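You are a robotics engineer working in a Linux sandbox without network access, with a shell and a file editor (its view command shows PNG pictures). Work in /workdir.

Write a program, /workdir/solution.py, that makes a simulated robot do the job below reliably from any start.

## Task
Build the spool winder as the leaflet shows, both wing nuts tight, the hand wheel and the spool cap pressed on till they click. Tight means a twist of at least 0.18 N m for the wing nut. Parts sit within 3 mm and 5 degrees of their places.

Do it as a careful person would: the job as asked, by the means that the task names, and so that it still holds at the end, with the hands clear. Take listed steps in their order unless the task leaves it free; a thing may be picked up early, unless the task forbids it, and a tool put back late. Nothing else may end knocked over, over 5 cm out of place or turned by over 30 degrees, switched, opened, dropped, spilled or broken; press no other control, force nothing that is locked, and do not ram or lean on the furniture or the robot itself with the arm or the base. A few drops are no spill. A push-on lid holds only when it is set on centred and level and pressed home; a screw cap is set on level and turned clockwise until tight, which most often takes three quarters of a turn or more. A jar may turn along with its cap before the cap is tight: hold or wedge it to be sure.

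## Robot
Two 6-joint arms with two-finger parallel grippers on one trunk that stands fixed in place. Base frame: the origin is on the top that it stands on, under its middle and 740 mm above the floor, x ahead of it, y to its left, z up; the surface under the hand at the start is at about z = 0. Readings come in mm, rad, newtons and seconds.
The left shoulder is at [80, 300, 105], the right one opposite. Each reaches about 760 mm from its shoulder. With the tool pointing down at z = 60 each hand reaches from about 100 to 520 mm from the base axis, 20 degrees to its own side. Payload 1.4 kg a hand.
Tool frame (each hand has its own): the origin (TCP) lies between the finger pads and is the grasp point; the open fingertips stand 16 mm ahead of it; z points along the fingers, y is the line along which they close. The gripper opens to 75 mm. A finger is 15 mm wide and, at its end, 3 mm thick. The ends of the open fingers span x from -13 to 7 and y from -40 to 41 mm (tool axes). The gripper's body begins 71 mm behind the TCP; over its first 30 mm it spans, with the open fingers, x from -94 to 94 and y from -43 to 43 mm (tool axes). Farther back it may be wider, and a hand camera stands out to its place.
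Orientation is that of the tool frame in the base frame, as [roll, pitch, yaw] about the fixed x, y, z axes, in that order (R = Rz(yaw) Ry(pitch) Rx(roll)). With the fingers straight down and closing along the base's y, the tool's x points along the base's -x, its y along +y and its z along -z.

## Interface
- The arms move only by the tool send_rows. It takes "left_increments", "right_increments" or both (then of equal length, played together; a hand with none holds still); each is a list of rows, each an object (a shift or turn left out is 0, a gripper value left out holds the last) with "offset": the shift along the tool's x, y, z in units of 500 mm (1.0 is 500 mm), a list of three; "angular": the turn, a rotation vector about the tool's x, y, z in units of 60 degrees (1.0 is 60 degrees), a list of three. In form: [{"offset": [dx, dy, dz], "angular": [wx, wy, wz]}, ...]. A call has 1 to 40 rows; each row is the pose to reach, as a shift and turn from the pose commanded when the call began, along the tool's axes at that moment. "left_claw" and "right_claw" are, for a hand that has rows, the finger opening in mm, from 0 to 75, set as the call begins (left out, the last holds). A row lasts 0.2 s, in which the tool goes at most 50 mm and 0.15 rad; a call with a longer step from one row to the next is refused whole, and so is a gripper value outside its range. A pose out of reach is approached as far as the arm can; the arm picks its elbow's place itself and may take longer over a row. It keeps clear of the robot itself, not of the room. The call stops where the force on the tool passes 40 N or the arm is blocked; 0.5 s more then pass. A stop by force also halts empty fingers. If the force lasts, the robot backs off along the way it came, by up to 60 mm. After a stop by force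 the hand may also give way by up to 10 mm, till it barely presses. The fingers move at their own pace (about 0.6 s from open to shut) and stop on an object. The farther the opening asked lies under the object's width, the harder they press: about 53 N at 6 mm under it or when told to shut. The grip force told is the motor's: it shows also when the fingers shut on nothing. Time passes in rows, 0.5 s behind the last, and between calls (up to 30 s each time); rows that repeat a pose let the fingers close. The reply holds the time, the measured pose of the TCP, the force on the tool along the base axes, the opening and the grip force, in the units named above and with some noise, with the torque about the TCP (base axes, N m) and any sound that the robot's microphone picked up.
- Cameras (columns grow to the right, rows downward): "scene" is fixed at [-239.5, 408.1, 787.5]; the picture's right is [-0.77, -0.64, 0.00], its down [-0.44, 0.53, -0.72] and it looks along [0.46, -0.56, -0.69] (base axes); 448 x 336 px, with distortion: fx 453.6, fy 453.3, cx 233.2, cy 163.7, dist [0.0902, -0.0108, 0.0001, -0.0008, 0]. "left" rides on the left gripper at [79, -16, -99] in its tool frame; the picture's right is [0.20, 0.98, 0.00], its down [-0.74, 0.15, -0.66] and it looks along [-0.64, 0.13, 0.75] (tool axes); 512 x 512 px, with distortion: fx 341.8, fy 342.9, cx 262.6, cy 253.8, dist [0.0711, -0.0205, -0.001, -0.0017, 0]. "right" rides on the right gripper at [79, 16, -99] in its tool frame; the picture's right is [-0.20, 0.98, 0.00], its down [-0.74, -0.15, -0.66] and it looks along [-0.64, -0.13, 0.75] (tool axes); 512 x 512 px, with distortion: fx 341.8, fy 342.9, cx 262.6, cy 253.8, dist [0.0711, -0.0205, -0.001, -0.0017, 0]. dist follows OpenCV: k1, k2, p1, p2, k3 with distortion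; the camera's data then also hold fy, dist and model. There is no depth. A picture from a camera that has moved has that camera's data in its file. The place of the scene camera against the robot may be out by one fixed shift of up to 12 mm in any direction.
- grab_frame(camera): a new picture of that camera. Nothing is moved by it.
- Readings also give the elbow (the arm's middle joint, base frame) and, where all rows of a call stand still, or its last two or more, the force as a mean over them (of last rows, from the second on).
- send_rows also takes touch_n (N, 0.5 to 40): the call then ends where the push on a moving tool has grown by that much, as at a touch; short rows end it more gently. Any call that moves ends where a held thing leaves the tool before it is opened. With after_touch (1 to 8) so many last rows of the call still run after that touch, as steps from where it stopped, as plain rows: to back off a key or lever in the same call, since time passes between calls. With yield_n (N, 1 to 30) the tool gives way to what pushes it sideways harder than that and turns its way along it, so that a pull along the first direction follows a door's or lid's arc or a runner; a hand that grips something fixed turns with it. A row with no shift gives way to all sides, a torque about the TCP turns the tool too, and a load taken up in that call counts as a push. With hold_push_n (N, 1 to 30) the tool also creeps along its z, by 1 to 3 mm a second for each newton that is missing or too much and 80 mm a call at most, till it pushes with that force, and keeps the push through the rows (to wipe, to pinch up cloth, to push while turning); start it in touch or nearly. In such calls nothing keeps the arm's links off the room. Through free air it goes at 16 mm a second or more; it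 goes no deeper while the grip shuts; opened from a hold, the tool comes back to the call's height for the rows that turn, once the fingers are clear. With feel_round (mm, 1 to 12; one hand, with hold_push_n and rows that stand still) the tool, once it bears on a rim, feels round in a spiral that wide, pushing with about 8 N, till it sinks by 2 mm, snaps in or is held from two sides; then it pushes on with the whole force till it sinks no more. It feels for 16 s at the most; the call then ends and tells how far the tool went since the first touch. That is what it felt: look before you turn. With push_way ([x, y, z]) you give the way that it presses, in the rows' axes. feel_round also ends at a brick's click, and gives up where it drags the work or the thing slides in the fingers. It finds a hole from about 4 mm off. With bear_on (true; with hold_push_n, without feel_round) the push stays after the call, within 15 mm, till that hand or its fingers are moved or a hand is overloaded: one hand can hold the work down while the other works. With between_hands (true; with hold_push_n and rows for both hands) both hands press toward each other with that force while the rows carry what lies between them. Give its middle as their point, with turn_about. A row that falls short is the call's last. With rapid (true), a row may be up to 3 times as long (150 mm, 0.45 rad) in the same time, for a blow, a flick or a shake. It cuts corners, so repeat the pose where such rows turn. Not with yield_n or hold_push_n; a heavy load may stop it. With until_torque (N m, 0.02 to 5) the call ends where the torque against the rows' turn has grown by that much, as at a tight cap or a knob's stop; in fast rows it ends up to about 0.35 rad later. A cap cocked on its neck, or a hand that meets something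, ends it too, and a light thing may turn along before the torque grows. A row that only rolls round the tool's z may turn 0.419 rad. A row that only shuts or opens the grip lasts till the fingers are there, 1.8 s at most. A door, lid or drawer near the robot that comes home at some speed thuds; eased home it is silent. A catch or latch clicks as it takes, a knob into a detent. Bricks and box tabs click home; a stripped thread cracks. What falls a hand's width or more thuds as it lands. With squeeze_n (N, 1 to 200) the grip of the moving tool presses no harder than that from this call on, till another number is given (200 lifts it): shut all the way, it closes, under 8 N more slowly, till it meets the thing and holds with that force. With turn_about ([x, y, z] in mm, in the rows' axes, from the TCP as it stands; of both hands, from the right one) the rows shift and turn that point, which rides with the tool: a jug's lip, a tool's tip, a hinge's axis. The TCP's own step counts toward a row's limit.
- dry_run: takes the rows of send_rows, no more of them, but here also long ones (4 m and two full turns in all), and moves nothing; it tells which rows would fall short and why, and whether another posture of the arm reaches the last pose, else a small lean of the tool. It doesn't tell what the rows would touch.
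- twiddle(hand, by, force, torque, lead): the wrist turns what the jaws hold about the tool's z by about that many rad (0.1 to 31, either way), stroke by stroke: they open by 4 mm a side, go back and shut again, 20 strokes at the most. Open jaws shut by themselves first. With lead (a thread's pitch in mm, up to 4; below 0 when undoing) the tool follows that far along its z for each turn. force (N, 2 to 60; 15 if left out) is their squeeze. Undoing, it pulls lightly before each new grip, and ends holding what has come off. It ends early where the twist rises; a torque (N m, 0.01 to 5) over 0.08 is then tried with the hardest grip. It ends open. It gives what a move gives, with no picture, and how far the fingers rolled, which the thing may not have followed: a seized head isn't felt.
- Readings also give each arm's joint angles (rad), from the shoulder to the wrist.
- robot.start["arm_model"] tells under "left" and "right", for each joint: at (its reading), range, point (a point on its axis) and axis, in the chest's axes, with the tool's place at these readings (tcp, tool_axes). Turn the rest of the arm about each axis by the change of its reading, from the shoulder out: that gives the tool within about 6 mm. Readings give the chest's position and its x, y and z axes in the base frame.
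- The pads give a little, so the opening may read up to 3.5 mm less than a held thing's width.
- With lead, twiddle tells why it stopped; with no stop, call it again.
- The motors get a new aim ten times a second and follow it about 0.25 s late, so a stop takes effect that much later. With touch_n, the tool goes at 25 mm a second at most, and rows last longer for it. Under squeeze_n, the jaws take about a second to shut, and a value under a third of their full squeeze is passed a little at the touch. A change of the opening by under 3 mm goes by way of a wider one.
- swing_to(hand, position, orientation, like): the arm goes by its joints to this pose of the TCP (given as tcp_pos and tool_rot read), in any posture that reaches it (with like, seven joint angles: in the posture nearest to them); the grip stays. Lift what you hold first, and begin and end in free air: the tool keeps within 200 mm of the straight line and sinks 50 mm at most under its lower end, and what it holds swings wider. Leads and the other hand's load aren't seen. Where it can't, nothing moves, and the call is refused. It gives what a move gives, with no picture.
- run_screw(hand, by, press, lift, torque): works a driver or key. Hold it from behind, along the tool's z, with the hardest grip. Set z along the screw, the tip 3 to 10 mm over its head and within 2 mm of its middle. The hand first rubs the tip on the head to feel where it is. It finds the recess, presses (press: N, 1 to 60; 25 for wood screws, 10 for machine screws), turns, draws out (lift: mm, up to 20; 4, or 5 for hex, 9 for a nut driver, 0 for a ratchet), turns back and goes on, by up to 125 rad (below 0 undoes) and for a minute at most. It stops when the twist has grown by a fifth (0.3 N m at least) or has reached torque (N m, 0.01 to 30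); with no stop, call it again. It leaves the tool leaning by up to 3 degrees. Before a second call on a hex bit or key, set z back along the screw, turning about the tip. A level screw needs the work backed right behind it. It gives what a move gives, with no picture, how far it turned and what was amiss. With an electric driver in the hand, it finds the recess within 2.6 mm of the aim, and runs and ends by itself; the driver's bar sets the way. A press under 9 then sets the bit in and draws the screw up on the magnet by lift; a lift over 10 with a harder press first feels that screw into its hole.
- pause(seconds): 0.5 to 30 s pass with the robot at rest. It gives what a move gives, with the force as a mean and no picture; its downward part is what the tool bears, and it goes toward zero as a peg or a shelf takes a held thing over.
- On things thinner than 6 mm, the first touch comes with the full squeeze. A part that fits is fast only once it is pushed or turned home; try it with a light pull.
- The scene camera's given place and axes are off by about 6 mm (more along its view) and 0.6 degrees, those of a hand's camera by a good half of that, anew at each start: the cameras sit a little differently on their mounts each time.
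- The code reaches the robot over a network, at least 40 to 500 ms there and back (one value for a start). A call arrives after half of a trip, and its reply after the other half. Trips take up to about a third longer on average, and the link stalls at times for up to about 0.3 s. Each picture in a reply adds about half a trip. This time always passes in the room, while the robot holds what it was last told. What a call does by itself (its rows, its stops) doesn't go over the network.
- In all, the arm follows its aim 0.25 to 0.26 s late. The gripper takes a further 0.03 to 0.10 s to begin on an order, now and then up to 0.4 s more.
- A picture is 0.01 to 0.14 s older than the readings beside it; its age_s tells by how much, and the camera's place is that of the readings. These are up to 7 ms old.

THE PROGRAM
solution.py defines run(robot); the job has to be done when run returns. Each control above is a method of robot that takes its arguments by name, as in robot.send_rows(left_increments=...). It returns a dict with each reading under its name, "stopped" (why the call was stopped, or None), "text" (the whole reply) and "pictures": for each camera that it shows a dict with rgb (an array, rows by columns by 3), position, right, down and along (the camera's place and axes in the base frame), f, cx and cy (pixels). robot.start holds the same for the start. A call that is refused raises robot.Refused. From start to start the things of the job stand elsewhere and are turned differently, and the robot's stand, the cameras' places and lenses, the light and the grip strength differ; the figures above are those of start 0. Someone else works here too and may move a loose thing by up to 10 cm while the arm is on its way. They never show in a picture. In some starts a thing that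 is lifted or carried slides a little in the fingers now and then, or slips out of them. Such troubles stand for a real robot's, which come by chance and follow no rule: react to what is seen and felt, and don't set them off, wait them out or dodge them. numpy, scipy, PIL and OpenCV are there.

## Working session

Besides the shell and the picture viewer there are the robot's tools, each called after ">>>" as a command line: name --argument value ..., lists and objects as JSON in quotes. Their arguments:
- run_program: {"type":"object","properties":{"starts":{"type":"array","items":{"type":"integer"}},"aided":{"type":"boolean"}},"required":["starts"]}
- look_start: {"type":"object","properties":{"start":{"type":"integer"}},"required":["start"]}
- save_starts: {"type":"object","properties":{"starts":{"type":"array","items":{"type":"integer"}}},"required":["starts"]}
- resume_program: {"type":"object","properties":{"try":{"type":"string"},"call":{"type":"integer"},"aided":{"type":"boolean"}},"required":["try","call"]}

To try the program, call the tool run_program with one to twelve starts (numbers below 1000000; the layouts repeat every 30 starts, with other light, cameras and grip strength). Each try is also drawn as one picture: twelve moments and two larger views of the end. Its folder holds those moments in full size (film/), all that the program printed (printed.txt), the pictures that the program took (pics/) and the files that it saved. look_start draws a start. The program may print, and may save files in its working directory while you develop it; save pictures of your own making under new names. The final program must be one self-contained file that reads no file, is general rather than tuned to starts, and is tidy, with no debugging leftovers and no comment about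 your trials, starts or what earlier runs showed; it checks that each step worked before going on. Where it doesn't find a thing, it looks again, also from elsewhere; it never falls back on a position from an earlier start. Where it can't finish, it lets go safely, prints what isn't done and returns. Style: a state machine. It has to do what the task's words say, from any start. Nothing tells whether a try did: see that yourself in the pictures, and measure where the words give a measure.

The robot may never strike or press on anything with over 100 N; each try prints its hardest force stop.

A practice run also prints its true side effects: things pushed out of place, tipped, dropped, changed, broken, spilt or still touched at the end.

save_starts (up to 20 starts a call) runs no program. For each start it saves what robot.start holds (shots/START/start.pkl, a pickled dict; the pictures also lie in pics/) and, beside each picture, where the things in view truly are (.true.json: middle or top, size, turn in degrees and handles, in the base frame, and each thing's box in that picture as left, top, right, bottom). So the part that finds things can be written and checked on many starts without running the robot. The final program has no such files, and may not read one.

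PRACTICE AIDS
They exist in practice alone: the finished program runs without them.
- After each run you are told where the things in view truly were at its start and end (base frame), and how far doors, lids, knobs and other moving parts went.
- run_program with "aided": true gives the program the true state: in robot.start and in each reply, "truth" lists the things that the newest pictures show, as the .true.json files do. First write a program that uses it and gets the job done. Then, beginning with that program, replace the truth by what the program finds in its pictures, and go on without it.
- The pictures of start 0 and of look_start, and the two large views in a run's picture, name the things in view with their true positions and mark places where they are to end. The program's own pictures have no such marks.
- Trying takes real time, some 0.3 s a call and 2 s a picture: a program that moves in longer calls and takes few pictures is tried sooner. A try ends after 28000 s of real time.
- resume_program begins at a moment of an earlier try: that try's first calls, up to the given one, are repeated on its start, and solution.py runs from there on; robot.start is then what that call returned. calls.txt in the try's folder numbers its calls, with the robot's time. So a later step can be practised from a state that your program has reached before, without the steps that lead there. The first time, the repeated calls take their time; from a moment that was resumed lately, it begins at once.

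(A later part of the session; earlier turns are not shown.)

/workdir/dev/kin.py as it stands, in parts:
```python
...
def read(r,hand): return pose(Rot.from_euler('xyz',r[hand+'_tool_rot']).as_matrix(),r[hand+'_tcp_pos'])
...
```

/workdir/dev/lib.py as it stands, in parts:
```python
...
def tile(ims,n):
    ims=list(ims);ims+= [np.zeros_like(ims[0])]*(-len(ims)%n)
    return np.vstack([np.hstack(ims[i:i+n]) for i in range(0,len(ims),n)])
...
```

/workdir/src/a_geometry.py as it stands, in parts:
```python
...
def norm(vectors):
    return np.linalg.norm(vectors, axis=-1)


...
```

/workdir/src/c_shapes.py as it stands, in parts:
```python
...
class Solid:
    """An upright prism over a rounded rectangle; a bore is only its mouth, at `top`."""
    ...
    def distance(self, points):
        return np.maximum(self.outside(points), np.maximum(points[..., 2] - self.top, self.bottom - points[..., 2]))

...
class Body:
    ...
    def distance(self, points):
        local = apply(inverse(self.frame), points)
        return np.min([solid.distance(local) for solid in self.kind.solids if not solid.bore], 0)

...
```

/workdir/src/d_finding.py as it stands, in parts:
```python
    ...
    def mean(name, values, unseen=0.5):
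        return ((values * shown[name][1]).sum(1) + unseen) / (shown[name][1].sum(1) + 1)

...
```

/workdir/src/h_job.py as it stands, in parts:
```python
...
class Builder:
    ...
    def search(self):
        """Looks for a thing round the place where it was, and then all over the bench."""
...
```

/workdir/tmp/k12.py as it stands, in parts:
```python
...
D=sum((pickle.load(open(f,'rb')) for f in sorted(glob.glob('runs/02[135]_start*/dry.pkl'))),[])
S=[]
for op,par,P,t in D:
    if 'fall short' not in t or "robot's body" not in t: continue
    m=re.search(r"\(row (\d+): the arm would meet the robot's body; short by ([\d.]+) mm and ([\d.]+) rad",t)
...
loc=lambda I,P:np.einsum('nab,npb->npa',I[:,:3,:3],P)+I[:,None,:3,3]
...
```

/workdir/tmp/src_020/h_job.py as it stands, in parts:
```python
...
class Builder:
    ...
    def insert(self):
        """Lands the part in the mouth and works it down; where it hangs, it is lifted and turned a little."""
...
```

```bash
cd /workdir && cat > tmp/k13.py <<'E'
import sys; sys.path.insert(0,'tmp')
from k12 import *
from collections import Counter
print(Counter(re.sub(r'[-\d., ]+',' ',t[t.find('rad;'):])[:230] for _,_,_,t in D).most_common(6));print(D[5][3]);print(next(t for *_,t in D if 'fall short' not in t))
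LF,LP=loc(I1,F),loc(I1,PA[:,body])
def terms(x):
    hx,hy,h,pb,cb,fr,pr,cr,cx,cy,cz,ox,mast=x
    cam=loc(TT,np.tile([[[cx,cy,cz]]],(len(S),1,1)))
    up=lambda l:norm(l-np.clip(l[...,2:],0,264)*UP-(ox,0,0)).min(1)
    K=Solid(hx,hy,0,0,h)
    return np.c_[K.distance(F-ROOT['right']).min(1),K.distance(PA[:,body]-ROOT['right']).min(1)-pb,K.distance(cam-ROOT['right']).min(1)-cb,up(LF)-fr,up(LP)-pr,up(loc(I1,cam))-cr,norm(PA[...,:2]).min(1)-mast]
x0=np.array([37,102,65,0,25,47,38,56,86,20,-120,0,50.])
r=least_squares(lambda x:np.r_[terms(x).min(1),0.05*(x-x0)],x0,loss='soft_l1',f_scale=2);print(r.x)
t=terms(r.x);w=t.argmin(1);e=t.min(1)
for k in range(7):
    if (w==k).any(): print(k,(w==k).sum(),np.percentile(e[w==k],[0,2,10,50,90,98,100]))
for i in np.argsort(-np.abs(e))[:15]: print(S[i][0],np.round(S[i][1]),round(norm(TT[i][:2,3]-ROOT['right'][:2])),S[i][3],t[i].round())
E
python3 tmp/k13.py; for s in 4 6; do echo == $s; head -75 runs/024_start$s/out.txt | cut -c1-170 | grep -v "   base"; done
```

```text
1912
[('rad; no clear posture reaches the last pose from here)', 1845), ('rad; no clear posture reaches the last pose from here; it does with the tool turned by [ ] rad about the base axes)', 169), ('h', 149), ('rad; another posture of the arm reaches the last pose)', 9)]
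right hand would fall short: row 9, 10, 11, 12, 13, 14, 15, 16, 17, 18, 19, 20, 21, 22, 23, 24, 25, 26, 27, 28, 29, 30 (row 9: the arm would meet the robot's body; short by 6.0 mm and 0.0 rad; no clear posture reaches the last pose from here)
every row is in reach
[  35.33  102.32   65.41   -4.52   14.83   55.49   42.17   67.93   88.12   19.6  -116.95  -10.38   26.97]
0 622 [-11.59  -6.23  -4.08  -0.16   5.1    8.43  16.91]
1 42 [-11.63 -10.52  -7.73  -0.15   7.06  10.19  14.99]
2 50 [-8.92 -8.66 -6.41 -0.35  8.24 11.94 16.13]
3 502 [-6.63 -5.14 -2.92 -0.14  3.41  7.98 12.3 ]
4 99 [-8.84 -7.82 -4.54 -0.24 13.44 17.39 19.97]
5 586 [-9.93 -8.57 -5.32  0.17  4.4   5.94  9.36]
6 11 [-20.52 -20.4  -19.93  -0.23  25.39  28.21  28.91]
40 [ 81. -27.   2.   2.] 185 8.0 [ 67.  93.  80. 136. 134.  50.  29.]
26 [ 73. -39.  24.   2.] 190 11.0 [ 64. 104.  81. 135. 131.  52.  25.]
26 [ 68. -33.  48.  15.] 233 12.0 [103. 116.  94. 145. 141.  79.  21.]
40 [ 65. -28.  83.  25.] 201 10.0 [ 53.  57. 103.  93. 107.  95. -21.]
0 [-45 -26 135  13   0] 144 9.0 [ 40.  31.  91.  24.  20.  94. 225.]
40 [ 60. -35.  75.  15.] 185 12.0 [ 46.  49.  94.  89.  97.  69. -20.]
0 [-45  45 -60  13   0] 123 5.0 [ 34.  30. 100.  22.  19.  92. 242.]
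0 [-45  45 -45  13   0] 130 8.0 [ 32.  23.  67.  20.  17.  64. 236.]
0 [-45  -8 135  13   0] 157 9.0 [ 47.  38.  83.  22.  17. 136. 297.]
36 [-45  45 -45   4 -15] 157 18.0 [ 17.  23.  53.  35.  40.  47. 262.]
0 [-45 -34 135  13   0] 129 5.0 [ 30.  21.  92.  20.  17.  58. 190.]
0 [-45 -18 135  13   0] 155 8.0 [ 46.  37.  86.  24.  16. 118. 260.]
60 [ 27.  40. -42.   2.] 158 5.0 [ 43.  31.  16.  30.  42.  66. 128.]
36 [-45 -42 135   4  15] 199 9.0 [ 46.  27.  74.  72.  16.  97. 224.]
36 [-45  45 -30   4 -15] 169 16.0 [ 16.  16.  22.  53.  53.  22. 280.]
== 4
   2     3 == axle right [ 260.54 -487.      4.  ] lean 0 cost 0.3 tilt 10 10 turn -105 
   4     7 seen axle holder [ 0.11  0.71 -0.  ] turn 0.7 0.88
   4     7 seen axle [0. 0. 0.] turn 0.0 0.73
   6    13 closed 6.7 off [-1.35  1.23 -0.64]
   9    20    in hand [ 1.31 -0.08 -0.05] [-0.  -0.1 -0. ] 0.81
   9    20       TRUE [ 1.  0. 23.] yaw 75.0 tilt 0 | mine [-0.39  1.56 23.12]
  11    23    miss [ 0.46 -0.9   0.  ] gap 3.32
  13    26    miss [-0.18 -0.61  0.  ] gap 3.06
  15    30    miss [-0.94 -0.81  0.  ] gap 3.22
  17    33    miss [-0.23 -0.24 -0.  ] gap 3.19
  18    36 landed -1.19 [-0.1, 0.1, 1.5]
  19    37    sunk [-0.73  0.2   1.6 ] [0.9, -0.4, 0.3]
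  20    39    sunk [-0.36  0.7  -0.49] [0.1, 0.2, 3.2]
  21    41    pressed 4 [ 0.44  0.86 -0.47] [0.8, 0.4, 3.1] False
  25    46    on seat [-0.04 -0.01 -0.05] 0.62
  25    46       TRUE [0. 0. 0.] yaw 75.0 tilt 0 | mine [-0.04 -0.01 -0.05]
  25    46 VERIFY axle -0.05
  25    46 == axle right [ 259.15 -422.3     4.  ] lean 0 cost 0.3 tilt 10 10 turn -135 
  28    53 seen axle holder [-0.59 -0.04 -0.  ] turn 0.1 0.91
  28    53 seen axle [0. 0. 0.] turn 0.0 0.76
  30    58 closed 6.7 off [-0.14  0.18 -0.53]
  33    64    in hand [ 1.37 -0.   -0.08] [ 0.   -0.04  0.  ] 0.86
  33    64       TRUE [ 0.  2. 24.] yaw 45.0 tilt 0 | mine [-0.56  2.3  24.05]
  35    67    miss [-1.09  1.33  0.  ] gap 2.04
  37    71    miss [-0.12 -0.23  0.  ] gap 2.84
  38    73 landed 2.15 [-1.2, -0.6, 5.3]
  39    75    sunk [-0.74  1.01 12.54] [-0.8, -0.1, 4.6]
  40    75    in hand [-1.24 -0.07 -2.72] [0. 0. 0.] 0.64
  40    75       TRUE [0. 0. 9.] yaw 48.0 tilt 8 | mine [ 0.21  0.08 10.  ]
  40    75 SETBACK work_down the axle does not go down
  44    83    in hand [-0.61 -0.04  0.04] [ 0.02  0.07 -0.  ] 0.62
  44    83       TRUE [-1.  0. 22.] yaw 48.0 tilt 9 | mine [-0.67 -0.72 23.15]
  46    86    miss [-1.25  0.35  0.  ] gap 1.96
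  48    90    miss [-0.97 -0.77  0.  ] gap 1.98
  50    93    miss [-0.15 -0.66  0.  ] gap 2.1
  52    96    miss [-0.11  0.17  0.  ] gap 2.4
  53    99 landed -0.56 [-2.1, 0.2, 2.6]
  54   101    sunk [-0.22  0.41  9.53] [1.1, -0.1, 5.2]
  55   101    in hand [-0.69  0.03  0.14] [0.01 0.07 0.  ] 0.5
  55   101       TRUE [-1.  1.  9.] yaw 48.0 tilt 9 | mine [-0.17 -0.26 10.  ]
  55   101 SETBACK work_down the axle does not go down
  59   108    in hand [-0.33  0.14 -0.02] [-0.    0.08 -0.  ] 0.81
  59   108       TRUE [ 0.  0. 21.] yaw 48.0 tilt 10 | mine [ 0.15 -1.86 22.36]
  61   112    miss [-2.17 -1.58  0.  ] gap 2.16
  63   115    miss [ 0.19 -0.73  0.  ] gap 2.87
  64   118 landed -2.88 [-1.6, -0.3, 0.8]
  65   119    sunk [-0.13  0.81  5.47] [-1.6, -0.2, 1.5]
  66   121    sunk [-0.78  0.32  4.76] [-0.8, -1.3, 2.1]
  66   121    nudge 1
  69   127    sunk [ 0.26 -0.75  4.98] [-1.1, -0.3, 2.6]
  69   127    nudge -2
  72   133    sunk [ 0.89 -3.09  5.03] [0.2, -0.2, 2.6]
  73   135    sunk [ 0.55 -3.18  4.71] [0.1, -1.1, 3.4]
  73   135    nudge 1.5
  76   140    sunk [ 0.94 -2.9   4.96] [0.2, -0.6, 3.5]
== 6
   2     4 == axle right [ 271.42 -615.98    4.  ] lean 0 cost 0.3 tilt 10 10 turn -120 
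   4     9 seen axle holder [ 0.85 -1.42  0.  ] turn 0.0 1.0
   4     9 seen axle [0. 0. 0.] turn 0.0 0.72
   6    15 closed 6.8 off [-0.23  0.84 -0.89]
   9    22    in hand [ 1.16 -0.13 -0.12] [-0.01 -0.15 -0.  ] 1.0
   9    22       TRUE [-0.22  1.99 26.  ] yaw 60.0 tilt 0 | mine [ 0.17  1.83 24.9 ]
  11    26    miss [1.04 0.72 0.  ] gap 3.2
  13    30    miss [-0.77 -0.59  0.  ] gap 2.86
  15    34    miss [ 0.26 -0.31  0.  ] gap 2.93
  16    38 landed -2.25 [-1.9, -0.3, 3.7]
  17    40    sunk [-0.16 -0.38  8.42] [0.1, 0.6, 4.7]
  18    40    in hand [-1.    0.13  0.95] [ 0.   -0.17 -0.  ] 0.95
  18    40       TRUE [ 0.46 -1.1  10.  ] yaw 60.0 tilt 0 | mine [ 0.11 -1.15  9.99]
  18    40 SETBACK work_down the axle does not go down
  22    48    in hand [ 0.31 -0.04 -0.15] [-0.01 -0.19 -0.  ] 1.0
  22    48       TRUE [-1.42  0.1  23.  ] yaw 60.0 tilt 0 | mine [-0.53  0.01 23.18]
  24    53    miss [-1.16  0.51  0.  ] gap 3.11
  26    57    miss [ 1.01 -0.35  0.  ] gap 3.09
  28    60    miss [-1.11 -0.79  0.  ] gap 3.2
  30    64    miss [-0.17 -0.01  0.  ] gap 3.2
  31    67 landed -4.31 [-0.6, 0.7, -0.4]
  32    69    sunk [0.4  0.41 0.09] [0.3, 0.2, -1.1]
  33    71    pressed 4 [ 0.11  0.19 -0.8 ] [-0.6, 0.1, 2.4] False
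  37    78    on seat [-0.03  0.01 -0.11] 0.67
  37    78       TRUE [-0.32  0.99  0.  ] yaw 59.0 tilt 0 | mine [-0.03  0.01 -0.11]
  37    78 VERIFY axle -0.11
  37    78 == axle right [ 273.39 -585.42    4.  ] lean 0 cost 0.3 tilt 10 10 turn -135 
  40    85 seen axle holder [-1.03  0.19  0.  ] turn 0.4 0.9
  40    85 seen axle [0. 0. 0.] turn 0.0 0.74
  42    92 closed 6.8 off [-0.51  1.56 -0.87]
  45    98    in hand [ 0.66 -0.07 -0.18] [-0.02 -0.22 -0.  ] 1.0
  45    98       TRUE [ 0.66 -1.31 24.  ] yaw 44.0 tilt 0 | mine [ 0.63 -0.72 23.48]
  47   102    miss [-0.96 -0.86  0.  ] gap 2.64
  49   106    miss [-1.5  -0.11  0.  ] gap 2.71
  51   110    miss [-0.93 -0.12  0.  ] gap 2.83
  53   114    miss [-0.96 -0.02  0.  ] gap 2.91
  55   118    miss [-1.3   0.42  0.  ] gap 2.94
  57   122    miss [-1.05  0.37  0.  ] gap 2.98
  59   128 landed -1.23 [-0.7, 0.8, 4.2]
  60   130    sunk [-0.23 -0.47  9.18] [-0.8, 0.3, 3.6]
  61   130    in hand [-0.59  0.17  0.37] [ 0.01 -0.1  -0.  ] 0.9
  61   130       TRUE [-0.33 -1.2  10.  ] yaw 44.0 tilt 0 | mine [-0.22 -1.06  9.99]
  61   130 SETBACK work_down the axle does not go down
  65   139    in hand [ 0.39 -0.13 -0.12] [-0.01 -0.19  0.  ] 1.0
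  65   139       TRUE [-1.12  0.89 23.  ] yaw 44.0 tilt 0 | mine [-0.55  0.51 23.23]
  67   143    miss [-1.22  0.5   0.  ] gap 3.07
  69   147    miss [ 0.17 -0.59  0.  ] gap 3.18
  71   151    miss [-0.01  0.27  0.  ] gap 3.32
  72   154 landed -1.63 [-0.1, -0.2, 1.9]
  73   156    sunk [0.4  0.51 2.33] [1.7, 1.0, 0.3]
  74   158    sunk [-0.86  0.82 -0.29] [0.7, -0.4, 4.2]
  75   160    pressed 4 [-0.56  0.65 -0.48] [-0.2, -0.2, 2.8] False
```

```bash
cd /workdir && cat > tmp/m1.py <<'E'
import glob,re,sys
for f in sorted(glob.glob('runs/0[12]*/out.txt')):
    L=open(f).read().split('\n');cur='';last=0;n=0
    for i,l in enumerate(L):
        if ' == ' in l: cur=l[11:50];last=0;n+=1
        m=re.search(r'TRUE .* tilt (\d+)',l)
        if m and 'in hand' in L[i-1]:
            t=int(m.group(1));v=[float(x) for x in re.search(r'in hand \[(.*?)\]',L[i-1]).group(1).split()]
            if abs(t-last)>=3 or max(map(abs,v))>2.6: print(f[5:16],cur[:22],'|',L[i-1][:80].strip(),'|',l[17:60])
            last=t
E
python3 tmp/m1.py | cut -c1-190 | head -70; sed -n 140,293p src/c_shapes.py
```

```text
024_start1/ == axle left [ 272.75  | 26    62    in hand [-4.19 -0.36 -1.26] [-0.01 -0.05  0.  ] 0.88 | TRUE [ 5.  5. 10.] yaw 15.0 tilt 1 | mine [
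024_start1/ == axle left [ 272.75  | 43    89    in hand [ 4.04  0.39 -0.18] [ 0.01 -0.    0.  ] 0.91 | TRUE [ 2.  1. 23.] yaw 15.0 tilt 1 | mine [
024_start1/ == axle left [ 274.04  | 126   224    in hand [ 3.07  0.24 -0.17] [ 0.01 -0.01  0.  ] 0.92 | TRUE [ 1.  1. 22.] yaw 14.0 tilt 1 | mine [
024_start1/ == axle left [ 273.97  | 168   291    in hand [ 3.58  0.17 -0.79] [ 0.01 -0.    0.  ] 0.77 | TRUE [ 3.  3. 10.] yaw 45.0 tilt 1 | mine [
024_start1/ == axle left [ 274.7   | 197   338    in hand [ 3.17  0.15 -0.91] [ 0.01 -0.01  0.  ] 0.79 | TRUE [ 5.  4. 10.] yaw 45.0 tilt 1 | mine [
024_start4/ == axle right [ 259.15 | 40    75    in hand [-1.24 -0.07 -2.72] [0. 0. 0.] 0.64 | TRUE [0. 0. 9.] yaw 48.0 tilt 8 | mine [ 0.
024_start5/ == axle right [ 178.55 | 219   464    in hand [-0.38 -0.28 -5.72] [0.02 0.01 0.  ] 0.42 | TRUE [-0.31  1.39 15.  ] yaw 45.0 tilt 1 | 
024_start5/ == axle right [ 198.05 | 305   628    in hand [ 1.    0.09 -5.19] [-0.01 -0.01  0.  ] 0.8 | TRUE [-0.31  1.39 15.  ] yaw 46.0 tilt 1 | 
024_start9/ == spindle gear left [ | 181   333    in hand [-4.15 -0.21 -0.03] [-0.04  0.06  0.  ] 0.6 | TRUE [-0.62  0.8  29.  ] yaw -13.0 tilt 1 |
024_start9/ == spindle gear left [ | 196   356    in hand [ 3.79  0.33 -0.11] [-0.02  0.02  0.  ] 0.89 | TRUE [ 3.37  0.94 42.  ] yaw -13.0 tilt 0 |
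    return (0, *FALLS[kind].rests) if kind in FALLS else (0,)


@lru_cache(maxsize=None)
def lying(kind, lean):
    """The frame of a part that leans towards x by so many degrees and touches the bench, its middle over the origin."""
    if not lean:
        return np.eye(4)
    axes = ry(lean * DEG) @ rz(FALLS[kind].roll)
    return pose(axes, (-kind.height / 2 * axes[0, 2], 0, -(kind.skin @ axes[2]).min()))


@dataclass(eq=False)
class Body:
    """A thing in the room; its frame has the origin under its middle and z up its axis."""
    kind: Kind
    frame: np.ndarray

    @property
    def place(self):
        return self.frame[:3, 3]

    @property
    def middle(self):
        return apply(self.frame, self.kind.height / 2 * UP)

    @property
    def lean(self):
        return min(leans_of(self.kind), key=lambda lean: abs(np.cos(lean * DEG) - self.frame[2, 2]))

    def turned(self, turn, pivot):
        return Body(self.kind, pose(rz(turn), pivot) @ shift(*-pivot) @ self.frame)

    def distance(self, points):
        local = apply(inverse(self.frame), points)
        return np.min([solid.distance(local) for solid in self.kind.solids if not solid.bore], 0)

    def hides(self, points, eye, margin):
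        """Which points are behind this body, grown by the margin."""
        inward = inverse(self.frame)
        points, eye = apply(inward, points), apply(inward, eye)
        hidden = np.zeros(len(points), bool)
        rise = eye[2] - points[:, 2] + 1e-9
        for solid in self.kind.solids:
            if not solid.bore:
                enter = np.clip((solid.bottom - margin - points[:, 2]) / rise, 0, 1)
                leave = np.clip((solid.top + margin - solid.chamfer * (margin < 0) - points[:, 2]) / rise, 0, 1)
                way = eye[:2] - points[:, :2]
                nearest = (((solid.x, solid.y) - points[:, :2]) * way).sum(1) / ((way * way).sum(1) + 1e-9)
                nearest = np.clip(nearest, np.minimum(enter, leave), np.maximum(enter, leave))
                crossing = points[:, :2] + np.array([enter, nearest, leave])[..., None] * way
                hidden |= (enter != leave) & (solid.outside(crossing).min(0) < margin)
        return hidden

    def edges(self, eye):
        """Points and directions of the edges that face the eye."""
        eye = apply(inverse(self.frame), eye)
        points, tangents = [], []
        for solid in self.kind.solids:
            if not solid.crisp:
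                continue
            rim, normals = solid.outline()
            along = np.cross(UP, normals)
            facing = ((eye - rim) * normals).sum(1)
            inset = np.where(facing > 0, 1, facing + eye[2] - solid.top < 0)[:, None] * solid.chamfer
            points.append(rim - inset * normals + (solid.top - solid.chamfer + inset) * UP)
            tangents.append(along)
            if solid.bore:
                continue
            front = facing * (solid.top - solid.bottom) > 1.2 * norm(eye - rim)
            points.append(rim[front] + solid.bottom * UP)
            tangents.append(along[front])
            towards = (eye - (solid.x, solid.y, 0)) * (1, 1, 0)
            if solid.corner == solid.half_x and norm(towards) > 1.5 * solid.corner:
                count = int(0.7 * (solid.top - solid.bottom) * norm(towards) / norm(eye))
                levels = np.linspace(solid.bottom, solid.top - solid.chamfer, count + 2)[1:-1, None] * UP
                for angle in np.arccos(solid.corner / norm(towards)) * np.array([1, -1]):
                    points.append((solid.x, solid.y, 0) + solid.corner * rz(angle) @ unit(towards) + levels)
                    tangents.append(np.tile(np.sign(angle) * UP, (count, 1)))
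        return apply(self.frame, np.vstack(points)), np.vstack(tangents) @ self.frame[:3, :3].T


def visible(view, points, body, others):
    seen = view.sees(view.project(points)) & ~body.hides(points, view.eye, -0.3)
    sight = unit(body.place - view.eye)
    for other in others:
        size = body.kind.radius + body.kind.height + other.kind.radius + other.kind.height
        if norm(np.cross(other.place - view.eye, sight)) < size:
            seen &= ~other.hides(points, view.eye, 1.0) | (other.distance(points) < 1.0)
    return seen


def fit(view, body, spread, others=(), axes=np.eye(3), search=np.zeros((1, 3))):
    """Moves a body's frame onto its edges in a picture; also gives the share of edges that were found.

    It first takes the best of the shifts in `search`; `spread` tells how far it may then
    shift along, and turn about, each of the given axes.
    """
    image = view.light()
    middle = apply(body.frame, min(body.kind.height / 2, 15) * UP)
    about = pose(axes, middle)
    stiffness = np.maximum(spread, 1e-6) ** -2.0
    start, change, moved, share = np.zeros(6), np.zeros(6), body, 0.0
    for reach in (0, 3, 2, 2):
        points, tangents = moved.edges(view.eye)
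        seen = visible(view, points, moved, others)
        if seen.sum() < 8:
            return body.frame, 0.0
        points = points[seen]
        pixels, normals = edge_normals(view, points, tangents[seen])
        push = ((view.project(points + 0.01 * np.eye(3)[:, None]) - pixels) * normals).sum(2).T / 0.01
        slopes = np.hstack([push @ axes, np.cross(points - middle, push) @ axes])
        if reach:
            offset, contrast = find_edges(image, pixels, normals, reach)
            trust = ramp(contrast, 0, 0.2) ** 2 / (1 + (2 * offset / reach) ** 2) ** 2
            change += np.linalg.solve((slopes.T * trust) @ slopes + np.diag(stiffness),
                                      slopes.T @ (trust * offset) - stiffness * change)
            share = np.mean((np.abs(offset) < 1.0) & (contrast > 0.08))
        else:
            offsets = search @ slopes[:, :3].T
            far = np.ceil(np.abs(offsets).max()) + 1
            profiles = np.tanh(edge_profiles(image, pixels, normals, far) / 0.4)
            support = profiles[np.arange(len(points)), np.round(2 * (offsets + far) + 1).astype(int)].mean(1)
            start[:3] = search[np.argmax(support * (1 - 0.01 * norm(search)))]
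        moved = Body(body.kind, about @ twist(start + change) @ inverse(about) @ body.frame)
    return moved.frame, share


def track(view, body, pivot, others):
    """Like fit, for a large flat body that may also have slid a little or turned about a pivot."""
    spread = (2, 2, 0.4, 0.001, 0.001, 0.01)
    best = fit(view, body, spread, others, search=shifts_within(3, 0.5))
    for turn in sorted(np.arange(-12, 12.1, 1.5) * DEG, key=abs):
        if best[1] < 0.6:
            turned = body.turned(turn, pivot)
            turned.frame, _ = fit(view, turned, spread, others, search=shifts_within(10, 1))
            best = max(best, fit(view, turned, spread, others), key=lambda result: result[1])
    return best


def joined(whole, kind, seat):
    """The kind that results when a part is added at a seat; what can turn is taken as a blurred disc."""
    solids = []
    for solid in kind.solids:
        if solid.bore and not solid.top:
            continue
        if kind is not BRIDGE and not solid.corner:
            solid = disc(norm(solid.outline()[0]).max(), solid.bottom, solid.top, crisp=False)
        x, y, z = apply(seat, (solid.x, solid.y, 0))
        solids.append(replace(solid, x=x, y=y, bottom=solid.bottom + z, top=solid.top + z,
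                              colour=solid.colour or kind.colour))
    return replace(whole, solids=whole.solids + tuple(solids))
```

```bash
cd /workdir && grep -A75 "== wing nut" runs/024_start3/out.txt | cut -c1-150 | tail -72; echo; grep -h "thread\|regrip seen.*reckoned 5.7" runs/024_start*/out.txt | cut -c1-100
```

```text
 268   456 == wing nut right [346.5 126.    0. ] lean 0 cost 1.6 tilt 26 26 turn -180 
 271   463 seen wing nut [ 0.7   0.41 -0.  ] turn 7.0 0.7
 273   468 closed 12.2 off [ 0.24 -1.51  1.19]
 276   475    in hand [ 1.99 -0.21  0.01] [ 0.    0.04 -0.  ] 0.64
 276   475       TRUE [ 0.58  0.48 20.1 ] yaw 8.0 tilt 0 | mine [-2.95  0.12 19.68]
 276   475    base [-1.4   1.26  0.26] yaw 0.00 z 0.26 0.82
 278   478    base [ 0.09 -0.36  0.05] yaw 0.07 z 0.33 0.8
 278   478    miss [1.12 0.25 0.  ] gap 3.44
 280   481    base [ 0.01 -0.04 -0.02] yaw 0.02 z 0.33 0.83
 280   481    miss [ 1.32  0.55 -0.  ] gap 3.48
 282   484    base [-0.41  0.55  0.05] yaw 0.06 z 0.40 0.83
 282   484    miss [0.59 0.38 0.  ] gap 3.32
 284   487    base [ 0.53 -0.48  0.03] yaw -0.07 z 0.43 0.81
 284   487    miss [1.59 0.39 0.  ] gap 3.25
 286   490    base [-0.05  0.07 -0.03] yaw 0.01 z 0.42 0.85
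 286   490    miss [0.5  0.05 0.  ] gap 3.15
 287   492 landed -1.73 [-0.9, -0.2, 3.6]
 291   500    base [ 1.22 -0.94 -0.37] yaw 0.14 z 0.10 0.7
 291   500    in hand [ 0.66 -0.12 -0.39] [ 0.   -0.03 -0.  ] 0.77
 291   500       TRUE [-2.52 -2.41  7.1 ] yaw -102.0 tilt 1 | mine [-0.58  1.18  5.75]
 291   500 thread [-0.58  1.18  5.75]
 293   503 straddle right 1.7 tilt 0 70 30 length 180
 296   508    base [ 0.15  0.02 -0.67] yaw -0.01 z -0.55 0.79
 298   511    base [ 0.73 -0.25 -0.26] yaw -0.09 z -0.82 0.81
 298   511    on seat [-0.01  0.01  6.65] 0.27
 298   511       TRUE [-5.69 -7.3  -6.9 ] yaw -88.0 tilt 45 | mine [-0.01  0.01  6.65]
 298   511 SETBACK regrip the wing nut is not on its seat
 302   517 straddle right 5.2 tilt -10 70 60 length 180
 304   521    base [-0.97 -0.43  0.01] yaw -0.01 z -0.84 0.81
 306   524    base [-0.05  0.34 -0.2 ] yaw 0.10 z -1.02 0.81
 306   524    on seat [-0.02  0.02  7.47] 0.29
 306   524       TRUE [-5.69 -7.3  -6.9 ] yaw -88.0 tilt 45 | mine [-0.02  0.02  7.47]
 306   524 SETBACK regrip the wing nut is not on its seat
 310   530 straddle right 5.4 tilt 18 70 30 length 180
 312   533    base [ 0.41 -0.34  0.32] yaw 0.01 z -0.69 0.75
 314   537    base [0.15 0.16 0.05] yaw -0.06 z -0.66 0.75
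 314   537    on seat [ 0.   -0.01  3.92] 0.35
 314   537       TRUE [-5.69 -7.3  -6.9 ] yaw -88.0 tilt 45 | mine [ 0.   -0.01  3.92]
 314   537 regrip seen 3.92 reckoned 5.74 [ 0.34  0.26 -0.74]
 316   540    wound [-0.34 -1.47  4.36] 0.07
 319   548    base [-1.43  1.9   0.98] yaw 0.04 z 0.27 0.8
 319   548    on seat [-0.   -0.01  3.49] 0.22
 319   548       TRUE [-11.74 -37.11 -23.9 ] yaw 86.0 tilt 0 | mine [-0.   -0.01  3.49]
 319   548 SETBACK regrip the wing nut is not on its seat
 323   555 straddle right 5.9 tilt -10 30 0 length 180
 325   563    base [ 1.26 -2.06 -0.17] yaw -0.12 z 0.12 0.88
 327   566    base [ 0.61  0.02 -0.21] yaw -0.05 z -0.10 0.85
 327   566    on seat [ 0.   -0.02  3.98] 0.25
 327   566       TRUE [-11.74 -37.11 -23.9 ] yaw 86.0 tilt 0 | mine [ 0.   -0.02  3.98]
 327   566 SETBACK regrip the wing nut is not on its seat
 331   572 straddle right 7.7 tilt 0 30 -150 length 180
 333   580    base [-1.5   1.71  0.26] yaw 0.08 z 0.14 0.77
 335   584    base [ 0.22 -0.04  0.02] yaw 0.09 z 0.16 0.78
 335   584    on seat [ 0.   -0.01  4.21] 0.35
 335   584       TRUE [-11.74 -37.11 -23.9 ] yaw 86.0 tilt 0 | mine [ 0.   -0.01  4.21]
 335   584 regrip seen 4.21 reckoned 5.01 [-0.16 -0.59 -0.67]
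 336   585 SETBACK regrip the fingers missed the wing nut
 340   591 straddle right 11.2 tilt -10 30 -120 length 180
 342   596    base [-0.65  0.03  0.16] yaw -0.03 z 0.32 0.83
 344   599    base [ 0.57 -0.37 -0.21] yaw 0.05 z 0.12 0.72
 344   599    on seat [-0.    0.01  4.37] 0.44
 344   599       TRUE [-11.74 -37.11 -23.9 ] yaw 86.0 tilt 0 | mine [-0.    0.01  4.37]
 344   599 regrip seen 4.37 reckoned 5.01 [-0.15  0.17 -1.53]
 345   601 SETBACK regrip the fingers missed the wing nut
 345   601 ABORT setbacks
 345   601 END todo 8 cpu 31 wall 822

 267   506 thread [0.21 0.53 5.74]
 274   517 regrip seen 6.25 reckoned 5.74 [-0.81 -1.67 -0.16]
 408   842 thread [0.37 0.65 5.74]
 415   852 regrip seen 6.18 reckoned 5.74 [-0.69 -0.79  0.09]
 262   497 thread [-0.88  1.07  5.75]
 269   518 regrip seen 6.08 reckoned 5.74 [ 0.02  0.4  -0.09]
 387   803 thread [-0.49  0.39  5.74]
 394   814 regrip seen 5.76 reckoned 5.74 [ 1.3   2.34 -2.61]
 282   525 thread [0.08 0.37 5.75]
 289   536 regrip seen 5.63 reckoned 5.74 [ 0.18 -0.2  -1.69]
 413   834 thread [0.49 0.34 5.74]
 420   845 regrip seen 5.99 reckoned 5.74 [-0.83 -0.31 -0.96]
 289   608 thread [-0.02  0.13  5.74]
 296   620 regrip seen 5.80 reckoned 5.74 [ 1.5  -0.56  0.28]
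 431   975 thread [0.44 0.38 5.74]
 438   988 regrip seen 6.16 reckoned 5.74 [ 0.73  0.18 -1.07]
 291   500 thread [-0.58  1.18  5.75]
 314   537 regrip seen 3.92 reckoned 5.74 [ 0.34  0.26 -0.74]
 333   716 thread [0.06 0.73 5.75]
 340   729 regrip seen 5.62 reckoned 5.74 [-0.98 -1.55 -0.38]
 465  1065 thread [0.11 0.13 5.74]
 472  1079 regrip seen 5.69 reckoned 5.74 [-1.   -0.02  0.17]
 280   500 thread [ 0.3  -0.3   5.75]
 287   520 regrip seen 6.08 reckoned 5.74 [ 0.05 -0.43 -0.04]
 414   828 thread [0.02 0.15 5.75]
 421   844 regrip seen 5.93 reckoned 5.74 [0.08 1.13 0.2 ]
 258   466 thread [-0.25 -0.15  5.74]
 265   476 regrip seen 5.46 reckoned 5.74 [ 0.72 -0.02 -0.38]
 408   766 thread [ 0.57 -0.12  5.75]
 415   785 regrip seen 6.17 reckoned 5.74 [ 0.8   0.19 -0.23]
 342   655 thread [0.74 0.16 5.75]
 349   676 regrip seen 5.74 reckoned 5.74 [ 0.12 -1.2  -1.48]
 530  1070 thread [0.39 0.27 5.73]
 537  1082 regrip seen 6.05 reckoned 5.74 [-0.53 -0.74 -1.53]
```

```bash
cd /workdir && cat src/d_finding.py
```

```text
# ---------------------------------------------------------------- finding things

CELL = 2.5
BENCH_AREA = np.array([(20.0, -780.0), (700.0, 520.0)])
# Direction of each paint in log-colour space, its width, and the strength from which it counts.
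PAINTS = {"red": (6, 17, 0.36), "orange": (39, 15, 0.34), "yellow": (78, 16, 0.37),
          "green": (140, 30, 0.22), "blue": (-125, 25, 0.27), "purple": (-60, 20, 0.2)}
# Brightness at which a pixel begins to count as each grey, and at which it counts in full.
GREYS = {"white": (0.35, 0.55), "dark": (0.8, 0.55), "steel": (0.12, 0.25)}


@lru_cache(maxsize=40)
def smoothed(view):
    return cv2.GaussianBlur(view.rgb, (0, 0), 1.0)


def tints(view, pixels):
    """Balanced colours at pixel places; channels that are burnt out are made up to between white and wood."""
    raw = sample(smoothed(view), pixels)
    rgb = raw * view.gain
    for channel, ratio in ((1, 1.12), (0, 1.06)):
        rgb[..., channel] = np.maximum(rgb[..., channel], (raw[..., channel] > 250) * ratio * rgb[..., channel + 1])
    return rgb


def likeness(colour, rgb):
    """How much balanced colours are of the named colour, from 0 to 1."""
    red, green, blue = np.moveaxis(np.log(rgb + 0.02), -1, 0)
    warmth, cast, light = red - blue, 2 * green - red - blue, rgb[..., 1]
    if colour in PAINTS:
        hue, width, strength = PAINTS[colour]
        off_hue = np.abs(wrap(np.arctan2(green - blue, red - green) / DEG - hue, 360))
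        return ramp(off_hue, width + 5, width - 3) * ramp(np.hypot(green - blue, red - green) - strength, -0.06, 0.06)
    if colour == "bench":
        return ramp(warmth, 0.13, 0.19) * ramp(warmth, 0.62, 0.52) * ramp(np.abs(cast - 0.08), 0.2, 0.14)
    plain = ramp(np.abs(cast), 0.22, 0.14)
    if colour == "slate":
        return plain * ramp(warmth, 0.0, -0.06) * ramp(warmth, -0.42, -0.32) * ramp(light, 0.9, 0.8)
    return plain * ramp(warmth, 0.21, 0.13) * ramp(warmth, -0.16, -0.08) * ramp(light, *GREYS[colour])


def ground_grid(area):
    return np.stack(np.meshgrid(*(np.arange(low, high, CELL) for low, high in area.T), 0.0, indexing="ij"), -1)[:, :, 0]


def mosaic(views, colour, level, area):
    """Evidence, from -1 to 1, for a colour on a level plane; 0 where nothing was seen."""
    grid = ground_grid(area).astype(np.float32) + np.float32(level * UP)
    evidence, total = np.zeros((2,) + grid.shape[:2])
    for view in views:
        low, high = ((view.eye[:2] + 250 * view.camera[:2, 2] + [[-330], [330]] - area[0]) / CELL).clip(0).astype(int)
        window = slice(low[0], high[0]), slice(low[1], high[1])
        if grid[window].size:
            pixels = view.project(grid[window])
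            seen = view.sees(pixels)
            weight = ((view.eye[2] - level) / norm(grid[window][seen] - view.eye)) ** 4
            if len(weight):
                evidence[window][seen] += weight * (2 * likeness(colour, tints(view, pixels[seen])) - 1)
                total[window][seen] += weight
    return evidence / (total + 0.005)


def footprint_peaks(solid, colour, views, area, count):
    """Frames on the bench at which a solid fits the mosaic of a colour best."""
    plate = solid.half_x > 50
    evidence = mosaic(views, colour, solid.top if plate else 0.3 * solid.bottom + 0.7 * solid.top, area)
    half = CELL * np.ceil((np.hypot(solid.half_x, solid.half_y) + 10) / CELL)
    patch = ground_grid(np.array([(-half, -half), (half + 1, half + 1)]))
    best, best_yaw = np.full(evidence.shape, -np.inf), np.zeros(evidence.shape)
    for yaw in np.arange(0, 180, 3 if plate else 15 if solid.half_x != solid.half_y else 180) * DEG:
        gap = solid.outside(patch @ rz(yaw))
        inside, ring = gap < 0, (gap > 2) & (gap < 10)
        score = cv2.filter2D(np.float32(evidence), -1, np.float32(inside / inside.sum() - ring / ring.sum()),
                             borderType=cv2.BORDER_CONSTANT)
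        best_yaw[score > best] = yaw
        best = np.maximum(best, score)
    grid, frames = ground_grid(area), []
    while len(frames) < count and best.max() > 0.3:
        peak = np.unravel_index(best.argmax(), best.shape)
        frames.append(pose(rz(best_yaw[peak]), grid[peak]))
        best[norm(grid - grid[peak]) < solid.half_x + 10] = 0
    return frames


def probes(body, eye):
    """Points near a body, grouped by what a ray from the eye through them should show."""
    across = np.linalg.svd((body.middle - eye)[None])[2][1:]
    size = 1.15 * np.hypot(body.kind.radius, body.kind.height / 2) + 4
    steps = np.linspace(-size, size, int(np.clip(1.3 * size, 30, 110)))
    points = body.middle + np.array(np.meshgrid(steps, steps)).reshape(2, -1).T @ across
    beyond = eye + 3 * (points - eye)
    near = body.hides(beyond, eye, 4.0)
    points, beyond = points[near], beyond[near]
    groups = {"around": ~body.hides(beyond, eye, 0.7), "bore": np.zeros(len(points), bool)}
    local, local_eye = apply(inverse(body.frame), points), apply(inverse(body.frame), eye)
    for solid in sorted(body.kind.solids, key=lambda s: (s.bore, s.top)):
        if solid.bore:
            mouth = local_eye + (solid.top - local_eye[2]) / (local[:, 2:] - local_eye[2]) * (local - local_eye)
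            name, hit = "bore", solid.outside(mouth) < 0
            hit[hit] = ~body.hides(apply(body.frame, mouth[hit]), eye, -0.3)
        else:
            alone = Body(replace(body.kind, solids=(solid,)), body.frame)
            name, hit = solid.colour or body.kind.colour, alone.hides(beyond, eye, -0.3)
        groups = {key: members & ~hit for key, members in groups.items()}
        groups[name] = groups.get(name, False) | hit
    return {name: points[members][::members.sum() // 200 + 1] for name, members in groups.items() if members.any()}


def resemblance(view, body, shifts):
    """For each shift of a body: how well the picture shows it there (up to 1), and how much of it is in view."""
    shown = {}
    for name, points in probes(body, view.eye).items():
        pixels = view.project(points + shifts[:, None])
        shown[name] = tints(view, pixels), view.sees(pixels)

    def mean(name, values, unseen=0.5):
        return ((values * shown[name][1]).sum(1) + unseen) / (shown[name][1].sum(1) + 1)

    colour = body.kind.colour
    inside, around = shown[colour][0], shown["around"][0]
    score = mean(colour, likeness(colour, inside)) - mean("around", likeness(colour, around))
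    score *= 0.6 + 0.4 * mean("around", likeness("bench", around))
    if "red" in shown and colour != "red":
        score *= 0.4 + 0.6 * mean("red", likeness("red", shown["red"][0]))
    if "bore" in shown:
        darker = 1 - shown["bore"][0].max(-1) / mean(colour, inside.max(-1))[:, None]
        score *= 0.6 + 0.55 * mean("bore", ramp(darker, 0.0, 0.25))
    return score, shown[colour][1].mean(1)


def shifts_within(reach, step):
    steps = np.arange(-reach, reach + 0.01, step)
    return np.array(list(product(steps, steps, [0.0])))


def best_views(body, views):
    """The few pictures that show a body most fully and from nearest."""
    solid = body.kind.solids[0]
    rim = apply(body.frame, solid.outline()[0] + solid.top * UP)
    worth = [view.sees(view.project(rim)).mean() ** 3 / norm(view.eye - body.place) for view in views]
    return [views[i] for i in np.argsort(worth)[:-5:-1] if worth[i] > 1e-4]


def settle(body, views, span=2 * np.pi):
    """The frame near a body's own that the colours in its pictures agree on most, and their agreement."""
    kind, views = body.kind, best_views(body, views)
    if kind.solids[0].half_x > kind.solids[0].half_y:
        rounds = [(np.add.outer(np.arange(0, kind.period, np.pi), (-DEG, 0, DEG)).ravel(), 4.5, 1.5, 3),
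                  ((-0.4 * DEG, 0, 0.4 * DEG), 1, 1, 4)]
    elif body.lean % 180:
        rounds = [(np.arange(-span / 2, span / 2, 15 * DEG), 2 * round(3 + kind.height / 9), 2, 2),
                  (np.arange(-8, 9, 4) * DEG, 2, 1, 4)]
    elif kind in (NUT, WHEEL):
        rounds = [(np.arange(0, kind.period, 20 * DEG), 6, 2, 2), ((-7 * DEG, 0, 7 * DEG), 2, 1, 4)]
    else:
        rounds = [((0,), 2 * round(3 + kind.height / 9), 2, 2), ((0,), 2, 1, 4)]
    frame, best = body.frame, 0.0
    for turns, reach, step, used in rounds:
        shifts, start, best = shifts_within(reach, step), Body(kind, frame), 0.0
        for turn in turns:
            turned = start.turned(turn, start.middle)
            total, weights = np.zeros(len(shifts)), 0.02
            for view in views[:used]:
                score, in_view = resemblance(view, turned, shifts)
                weight = (in_view * 200 / norm(view.eye - turned.place)) ** 2
                total, weights = total + weight * score, weights + weight
            if (total / weights).max() > best:
                best, frame = (total / weights).max(), shift(*shifts[(total / weights).argmax()]) @ turned.frame
        if best < 0.15:
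            break
    return frame, best


def detect(kind, lean, views, area, count):
    """Things of a kind that rest on the bench at a lean, as (agreement of colours and edges, body)."""
    footprint, rest = kind.solids[0], lying(kind, lean)
    if 0 < lean <= 100:
        footprint = Solid(kind.height / 2, FALLS[kind].width / 2, 2, 0, 1.5 * rest[2, 3])
    for peak in footprint_peaks(footprint, kind.colour, views, area, count):
        frame, score = settle(Body(kind, peak @ rest), views)
        if score > 0.3:
            body = Body(kind, frame)
            share = np.mean([fit(view, body, (3, 3, 0, 0, 0, 0.05), search=shifts_within(2, 0.5))[1]
                             for view in best_views(body, views)[:2]])
            yield score * ramp(share, -0.2, 0.85) - 0.03 * (lean > 0), body


def take_stock(views, wanted, known, near, area=BENCH_AREA, leans=(0,)):
    """Bodies for a list of kinds, as far as the pictures show them; the farther from `near`, the less likely."""
    hits = [(score - 0.25 * ramp(norm(body.place - near), 400, 800), body)
            for kind, lean in product(dict.fromkeys(wanted), leans)
            for score, body in detect(kind, lean, views, area, 8 * wanted.count(kind))]
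    bodies = []
    for score, body in sorted(hits, key=lambda hit: -hit[0]):
        missing = wanted.count(body.kind) > sum(other.kind is body.kind for other in bodies)
        room = min(other.distance(body.middle * (1, 1, 0) + 3 * UP) for other in [*known, *bodies])
        if missing and score > 0.3 and room > min(8, body.kind.radius - 1):
            bodies.append(body)
    return bodies


def square_turn(view, top):
    """The turn, about a frame at its middle, of the plain top face of the crank's square end."""
    shifts, grid, light = shifts_within(2, 0.25), shifts_within(5.8, 0.4), view.light()
    inside = np.abs(grid).max(1) < 4.3
    face = np.median(sample(light, view.project(apply(top, shifts))), 0)
    alike = np.exp(-(norm(np.log((light + 0.01) / (face + 0.01))) / 0.3) ** 2)

    def match(turn):
        seen = sample(alike, view.project(apply(top, grid @ rz(turn).T + shifts[:, None])))
        return (seen[:, inside].mean(1) - seen[:, ~inside].mean(1)).max()

    return max(np.arange(0, 90, 1.5) * DEG, key=match)


def best_lookouts(cameras, ground, count=4):
    """Indices of the few camera poses that between them show a patch of the bench best."""
    local = np.array([apply(inverse(camera), ground.reshape(-1, 3)) for camera in cameras])
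    sight = local[..., :2] / np.maximum(local[..., 2:], 1)
    worth = (np.abs(sight + (0, 0.3)) < (0.65, 0.4)).all(2) / norm(local)
    chosen = []
    for _ in range(count):
        chosen.append(worth.sum(1).argmax())
        worth[:, worth[chosen[-1]] > 0] *= 0.3
        worth[chosen[-1]] = 0
    return sorted(set(chosen))


def axles_in(holder, views):
    """The axles of a full holder, whose one empty hole, dark against its rim, tells which way round it lies."""
    def shade(x):
        rings = apply(holder.frame @ shift(x, 0, 14), np.multiply.outer((0.6, 2.4), AXLE.solids[0].outline()[0]))
        shades = [np.divide(*np.median(sample(smoothed(view), view.project(rings))[..., 1] + 1.0, 1))
                  for view in views if view.sees(view.project(rings)).all()]
        return np.median(shades) if shades else 0.55

    if shade(SPARE_HOLE_X) > shade(-SPARE_HOLE_X):
        holder.frame = holder.frame @ pose(rz(np.pi))
    return [Body(AXLE, holder.frame @ shift(x, 0, 4)) for x in HOLDER_X]
```

```bash
cd /workdir && cat > tmp/m2.py <<'E'
import glob,re,sys,numpy as np
from collections import defaultdict
np.set_printoptions(precision=2,suppress=True,linewidth=190)
vec=lambda s:np.array([float(x) for x in s.split()])
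R=[];S=defaultdict(list)
for f in sorted(sum((glob.glob(f'runs/{p}/out.txt') for p in sys.argv[1:]),[])):
    for blk in open(f).read().split(' == ')[1:]:
        h=blk.split('\n')[0];kind=re.split(' left| right',h)[0]
        for m in re.finditer(r'on seat \[.*?\] ([\d.]+)',blk): S[kind].append(float(m.group(1)))
        m=re.search(r'in hand \[(.*?)\].*\n.*TRUE \[(.*?)\] yaw (\S+) .*mine \[(.*?)\]',blk)
        if not m or 'FERRY' in h or 'landed' not in blk: continue
        tilt=int(re.search(r'tilt (\S+) (\S+)',h).group(2));p=vec(re.search(r'\[(.*?)\]',h).group(1));r=np.hypot(p[0]-60,p[1]-(300 if 'left' in h else -300))
        first=blk.split('SETBACK')[0];R.append((kind,tilt,r,vec(m.group(1)),vec(m.group(2))-vec(m.group(4)),'pressed' in first or 'wound' in first,vec(re.search(r'off \[(.*?)\]',blk).group(1)),first.count(' miss '),f[5:16]))
for t in sorted({r[1] for r in R}):
    X=[r for r in R if r[1]==t];print('tilt',t,len(X),'miss',sum(not r[5] for r in X),'inhand',np.mean([r[3] for r in X],0),np.std([r[3] for r in X],0),'dz',np.mean([r[4][2] for r in X]).round(2),np.std([r[4][2] for r in X]).round(2),'off',np.mean([r[6] for r in X],0),np.std([r[6] for r in X],0),'looks %.1f'%np.mean([r[7] for r in X]))
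for k in dict.fromkeys(r[0] for r in R):
    X=[r for r in R if r[0]==k and -18<r[1]<19];print('%13s'%k,len(X),'miss',sum(not r[5] for r in X),'inhand',np.mean([r[3] for r in X],0),np.std([r[3] for r in X],0),'dz',np.mean([r[4][2] for r in X]).round(2),np.std([r[4][2] for r in X]).round(2),'seat',np.percentile(S[k],[0,5,20,50]))
for k in dict.fromkeys(r[8] for r in R):
    X=[r for r in R if r[8]==k and -18<r[1]<19]
    if X: print(k,len(X),'miss',sum(not r[5] for r in X),'inhand',np.mean([r[3] for r in X],0),np.std([r[3] for r in X],0),'dz',np.mean([r[4][2] for r in X]).round(2),np.std([r[4][2] for r in X]).round(2),'looks %.1f'%np.mean([r[7] for r in X]))
E
python3 tmp/m2.py '024*'
```

```text
tilt -36 5 miss 3 inhand [-0.22  0.09 -0.01] [0.16 0.02 0.  ] dz -0.6 0.27 off [-0.49 -0.14 -1.  ] [0.22 0.45 0.19] looks 3.8
tilt -17 2 miss 1 inhand [ 0.02  0.07 -0.16] [0.35 0.07 0.11] dz -0.72 0.14 off [-0.55 -0.1  -0.74] [0.09 0.3  0.28] looks 5.5
tilt -10 1 miss 0 inhand [0.19 0.22 0.12] [0. 0. 0.] dz -0.62 0.0 off [-0.74 -0.58 -0.38] [0. 0. 0.] looks 4.0
tilt 0 3 miss 0 inhand [ 0.58  0.05 -0.02] [0.38 0.02 0.08] dz -0.05 0.34 off [-0.04 -0.35  0.02] [0.1  0.07 0.4 ] looks 5.3
tilt 10 113 miss 8 inhand [ 0.53 -0.01 -0.  ] [0.52 0.09 0.16] dz -0.19 1.94 off [-0.19  0.03 -0.62] [0.64 0.57 0.77] looks 2.7
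tilt 18 17 miss 1 inhand [0.55 0.03 0.19] [0.63 0.12 0.16] dz 0.02 0.61 off [-0.24 -0.09 -0.61] [0.68 0.69 0.74] looks 3.0
tilt 26 3 miss 1 inhand [ 1.17 -0.05  0.09] [0.75 0.14 0.06] dz -0.2 0.83 off [-0.15 -0.84 -0.04] [0.32 0.48 0.87] looks 5.0
tilt 33 3 miss 1 inhand [-0.78 -0.08  0.02] [2.39 0.09 0.06] dz -0.34 1.05 off [-0.19 -0.27 -0.76] [0.23 0.06 0.4 ] looks 3.7
tilt 40 3 miss 1 inhand [ 0.2  -0.11 -0.11] [1.4  0.09 0.09] dz -0.86 0.46 off [ 0.29 -0.03 -1.37] [0.31 0.69 0.4 ] looks 2.7
tilt 46 5 miss 4 inhand [ 0.24 -0.1  -0.22] [0.48 0.11 0.13] dz 0.3 0.26 off [-0.08  0.38 -0.45] [0.3  0.52 1.49] looks 4.4
         axle 40 miss 8 inhand [ 0.82 -0.02 -0.1 ] [0.44 0.07 0.06] dz -0.01 0.45 seat [0.38 0.59 0.64 0.7 ]
   crank gear 9 miss 0 inhand [ 0.15 -0.03 -0.02] [0.33 0.09 0.04] dz 0.07 0.5 seat [0.58 0.59 0.63 0.66]
  small idler 8 miss 0 inhand [ 0.51 -0.03  0.06] [0.34 0.08 0.07] dz -0.16 0.61 seat [0.68 0.69 0.74 0.77]
  large idler 9 miss 0 inhand [ 0.2  -0.02  0.06] [0.3  0.09 0.06] dz -0.02 0.5 seat [0.71 0.72 0.76 0.8 ]
 spindle gear 8 miss 0 inhand [ 0.39 -0.01  0.2 ] [0.11 0.05 0.12] dz 0.39 0.25 seat [0.91 0.91 0.93 0.95]
       pillar 16 miss 0 inhand [ 0.98  0.01 -0.  ] [0.37 0.12 0.06] dz 0.2 0.41 seat [0.35 0.36 0.71 0.76]
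       bridge 9 miss 0 inhand [-0.06  0.07  0.13] [0.43 0.05 0.22] dz -0.44 0.32 seat [0.75 0.77 0.8  0.82]
     wing nut 9 miss 0 inhand [0.62 0.01 0.01] [0.32 0.13 0.03] dz -2.05 6.39 seat [0.22 0.55 0.63 0.71]
       collar 9 miss 1 inhand [ 0.7  -0.02  0.05] [0.43 0.05 0.17] dz -0.07 0.45 seat [0.53 0.58 0.68 0.7 ]
        spool 8 miss 1 inhand [-0.37  0.15  0.36] [0.37 0.06 0.23] dz -0.73 0.26 seat [0.65 0.65 0.68 0.74]
   guide post 5 miss 0 inhand [ 0.48 -0.03 -0.16] [0.16 0.06 0.08] dz 0.01 0.3 seat [0.82 0.82 0.83 0.83]
 guide roller 5 miss 0 inhand [ 0.43 -0.08 -0.01] [0.21 0.06 0.09] dz 0.16 0.4 seat [0.71 0.71 0.73 0.77]
   hand wheel 1 miss 0 inhand [-0.51  0.07  0.39] [0. 0. 0.] dz -0.45 0.0 seat [0.85 0.85 0.86 0.87]
024_start0/ 15 miss 0 inhand [ 0.58  0.   -0.  ] [0.44 0.11 0.13] dz -1.43 5.01 looks 2.7
024_start10 14 miss 0 inhand [0.65 0.01 0.06] [0.57 0.11 0.14] dz -0.32 0.58 looks 2.1
024_start11 15 miss 0 inhand [0.45 0.   0.07] [0.64 0.09 0.15] dz -0.02 0.53 looks 3.5
024_start2/ 15 miss 0 inhand [0.39 0.   0.05] [0.56 0.07 0.17] dz 0.1 0.48 looks 3.1
024_start3/ 11 miss 1 inhand [ 0.62 -0.04 -0.03] [0.28 0.11 0.12] dz 0.04 0.35 looks 2.5
024_start4/ 4 miss 2 inhand [ 1.11 -0.04 -0.07] [0.25 0.03 0.03] dz 0.07 0.4 looks 2.0
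024_start6/ 17 miss 5 inhand [0.56 0.01 0.06] [0.59 0.09 0.24] dz 0.15 0.53 looks 3.9
024_start7/ 15 miss 1 inhand [ 0.34  0.   -0.02] [0.55 0.08 0.17] dz 0.09 0.59 looks 2.1
024_start8/ 16 miss 0 inhand [ 0.5  -0.01  0.03] [0.45 0.11 0.19] dz -0.2 0.37 looks 2.6
024_start9/ 14 miss 1 inhand [ 0.48  0.02 -0.04] [0.44 0.09 0.08] dz -0.02 0.31 looks 2.9
```

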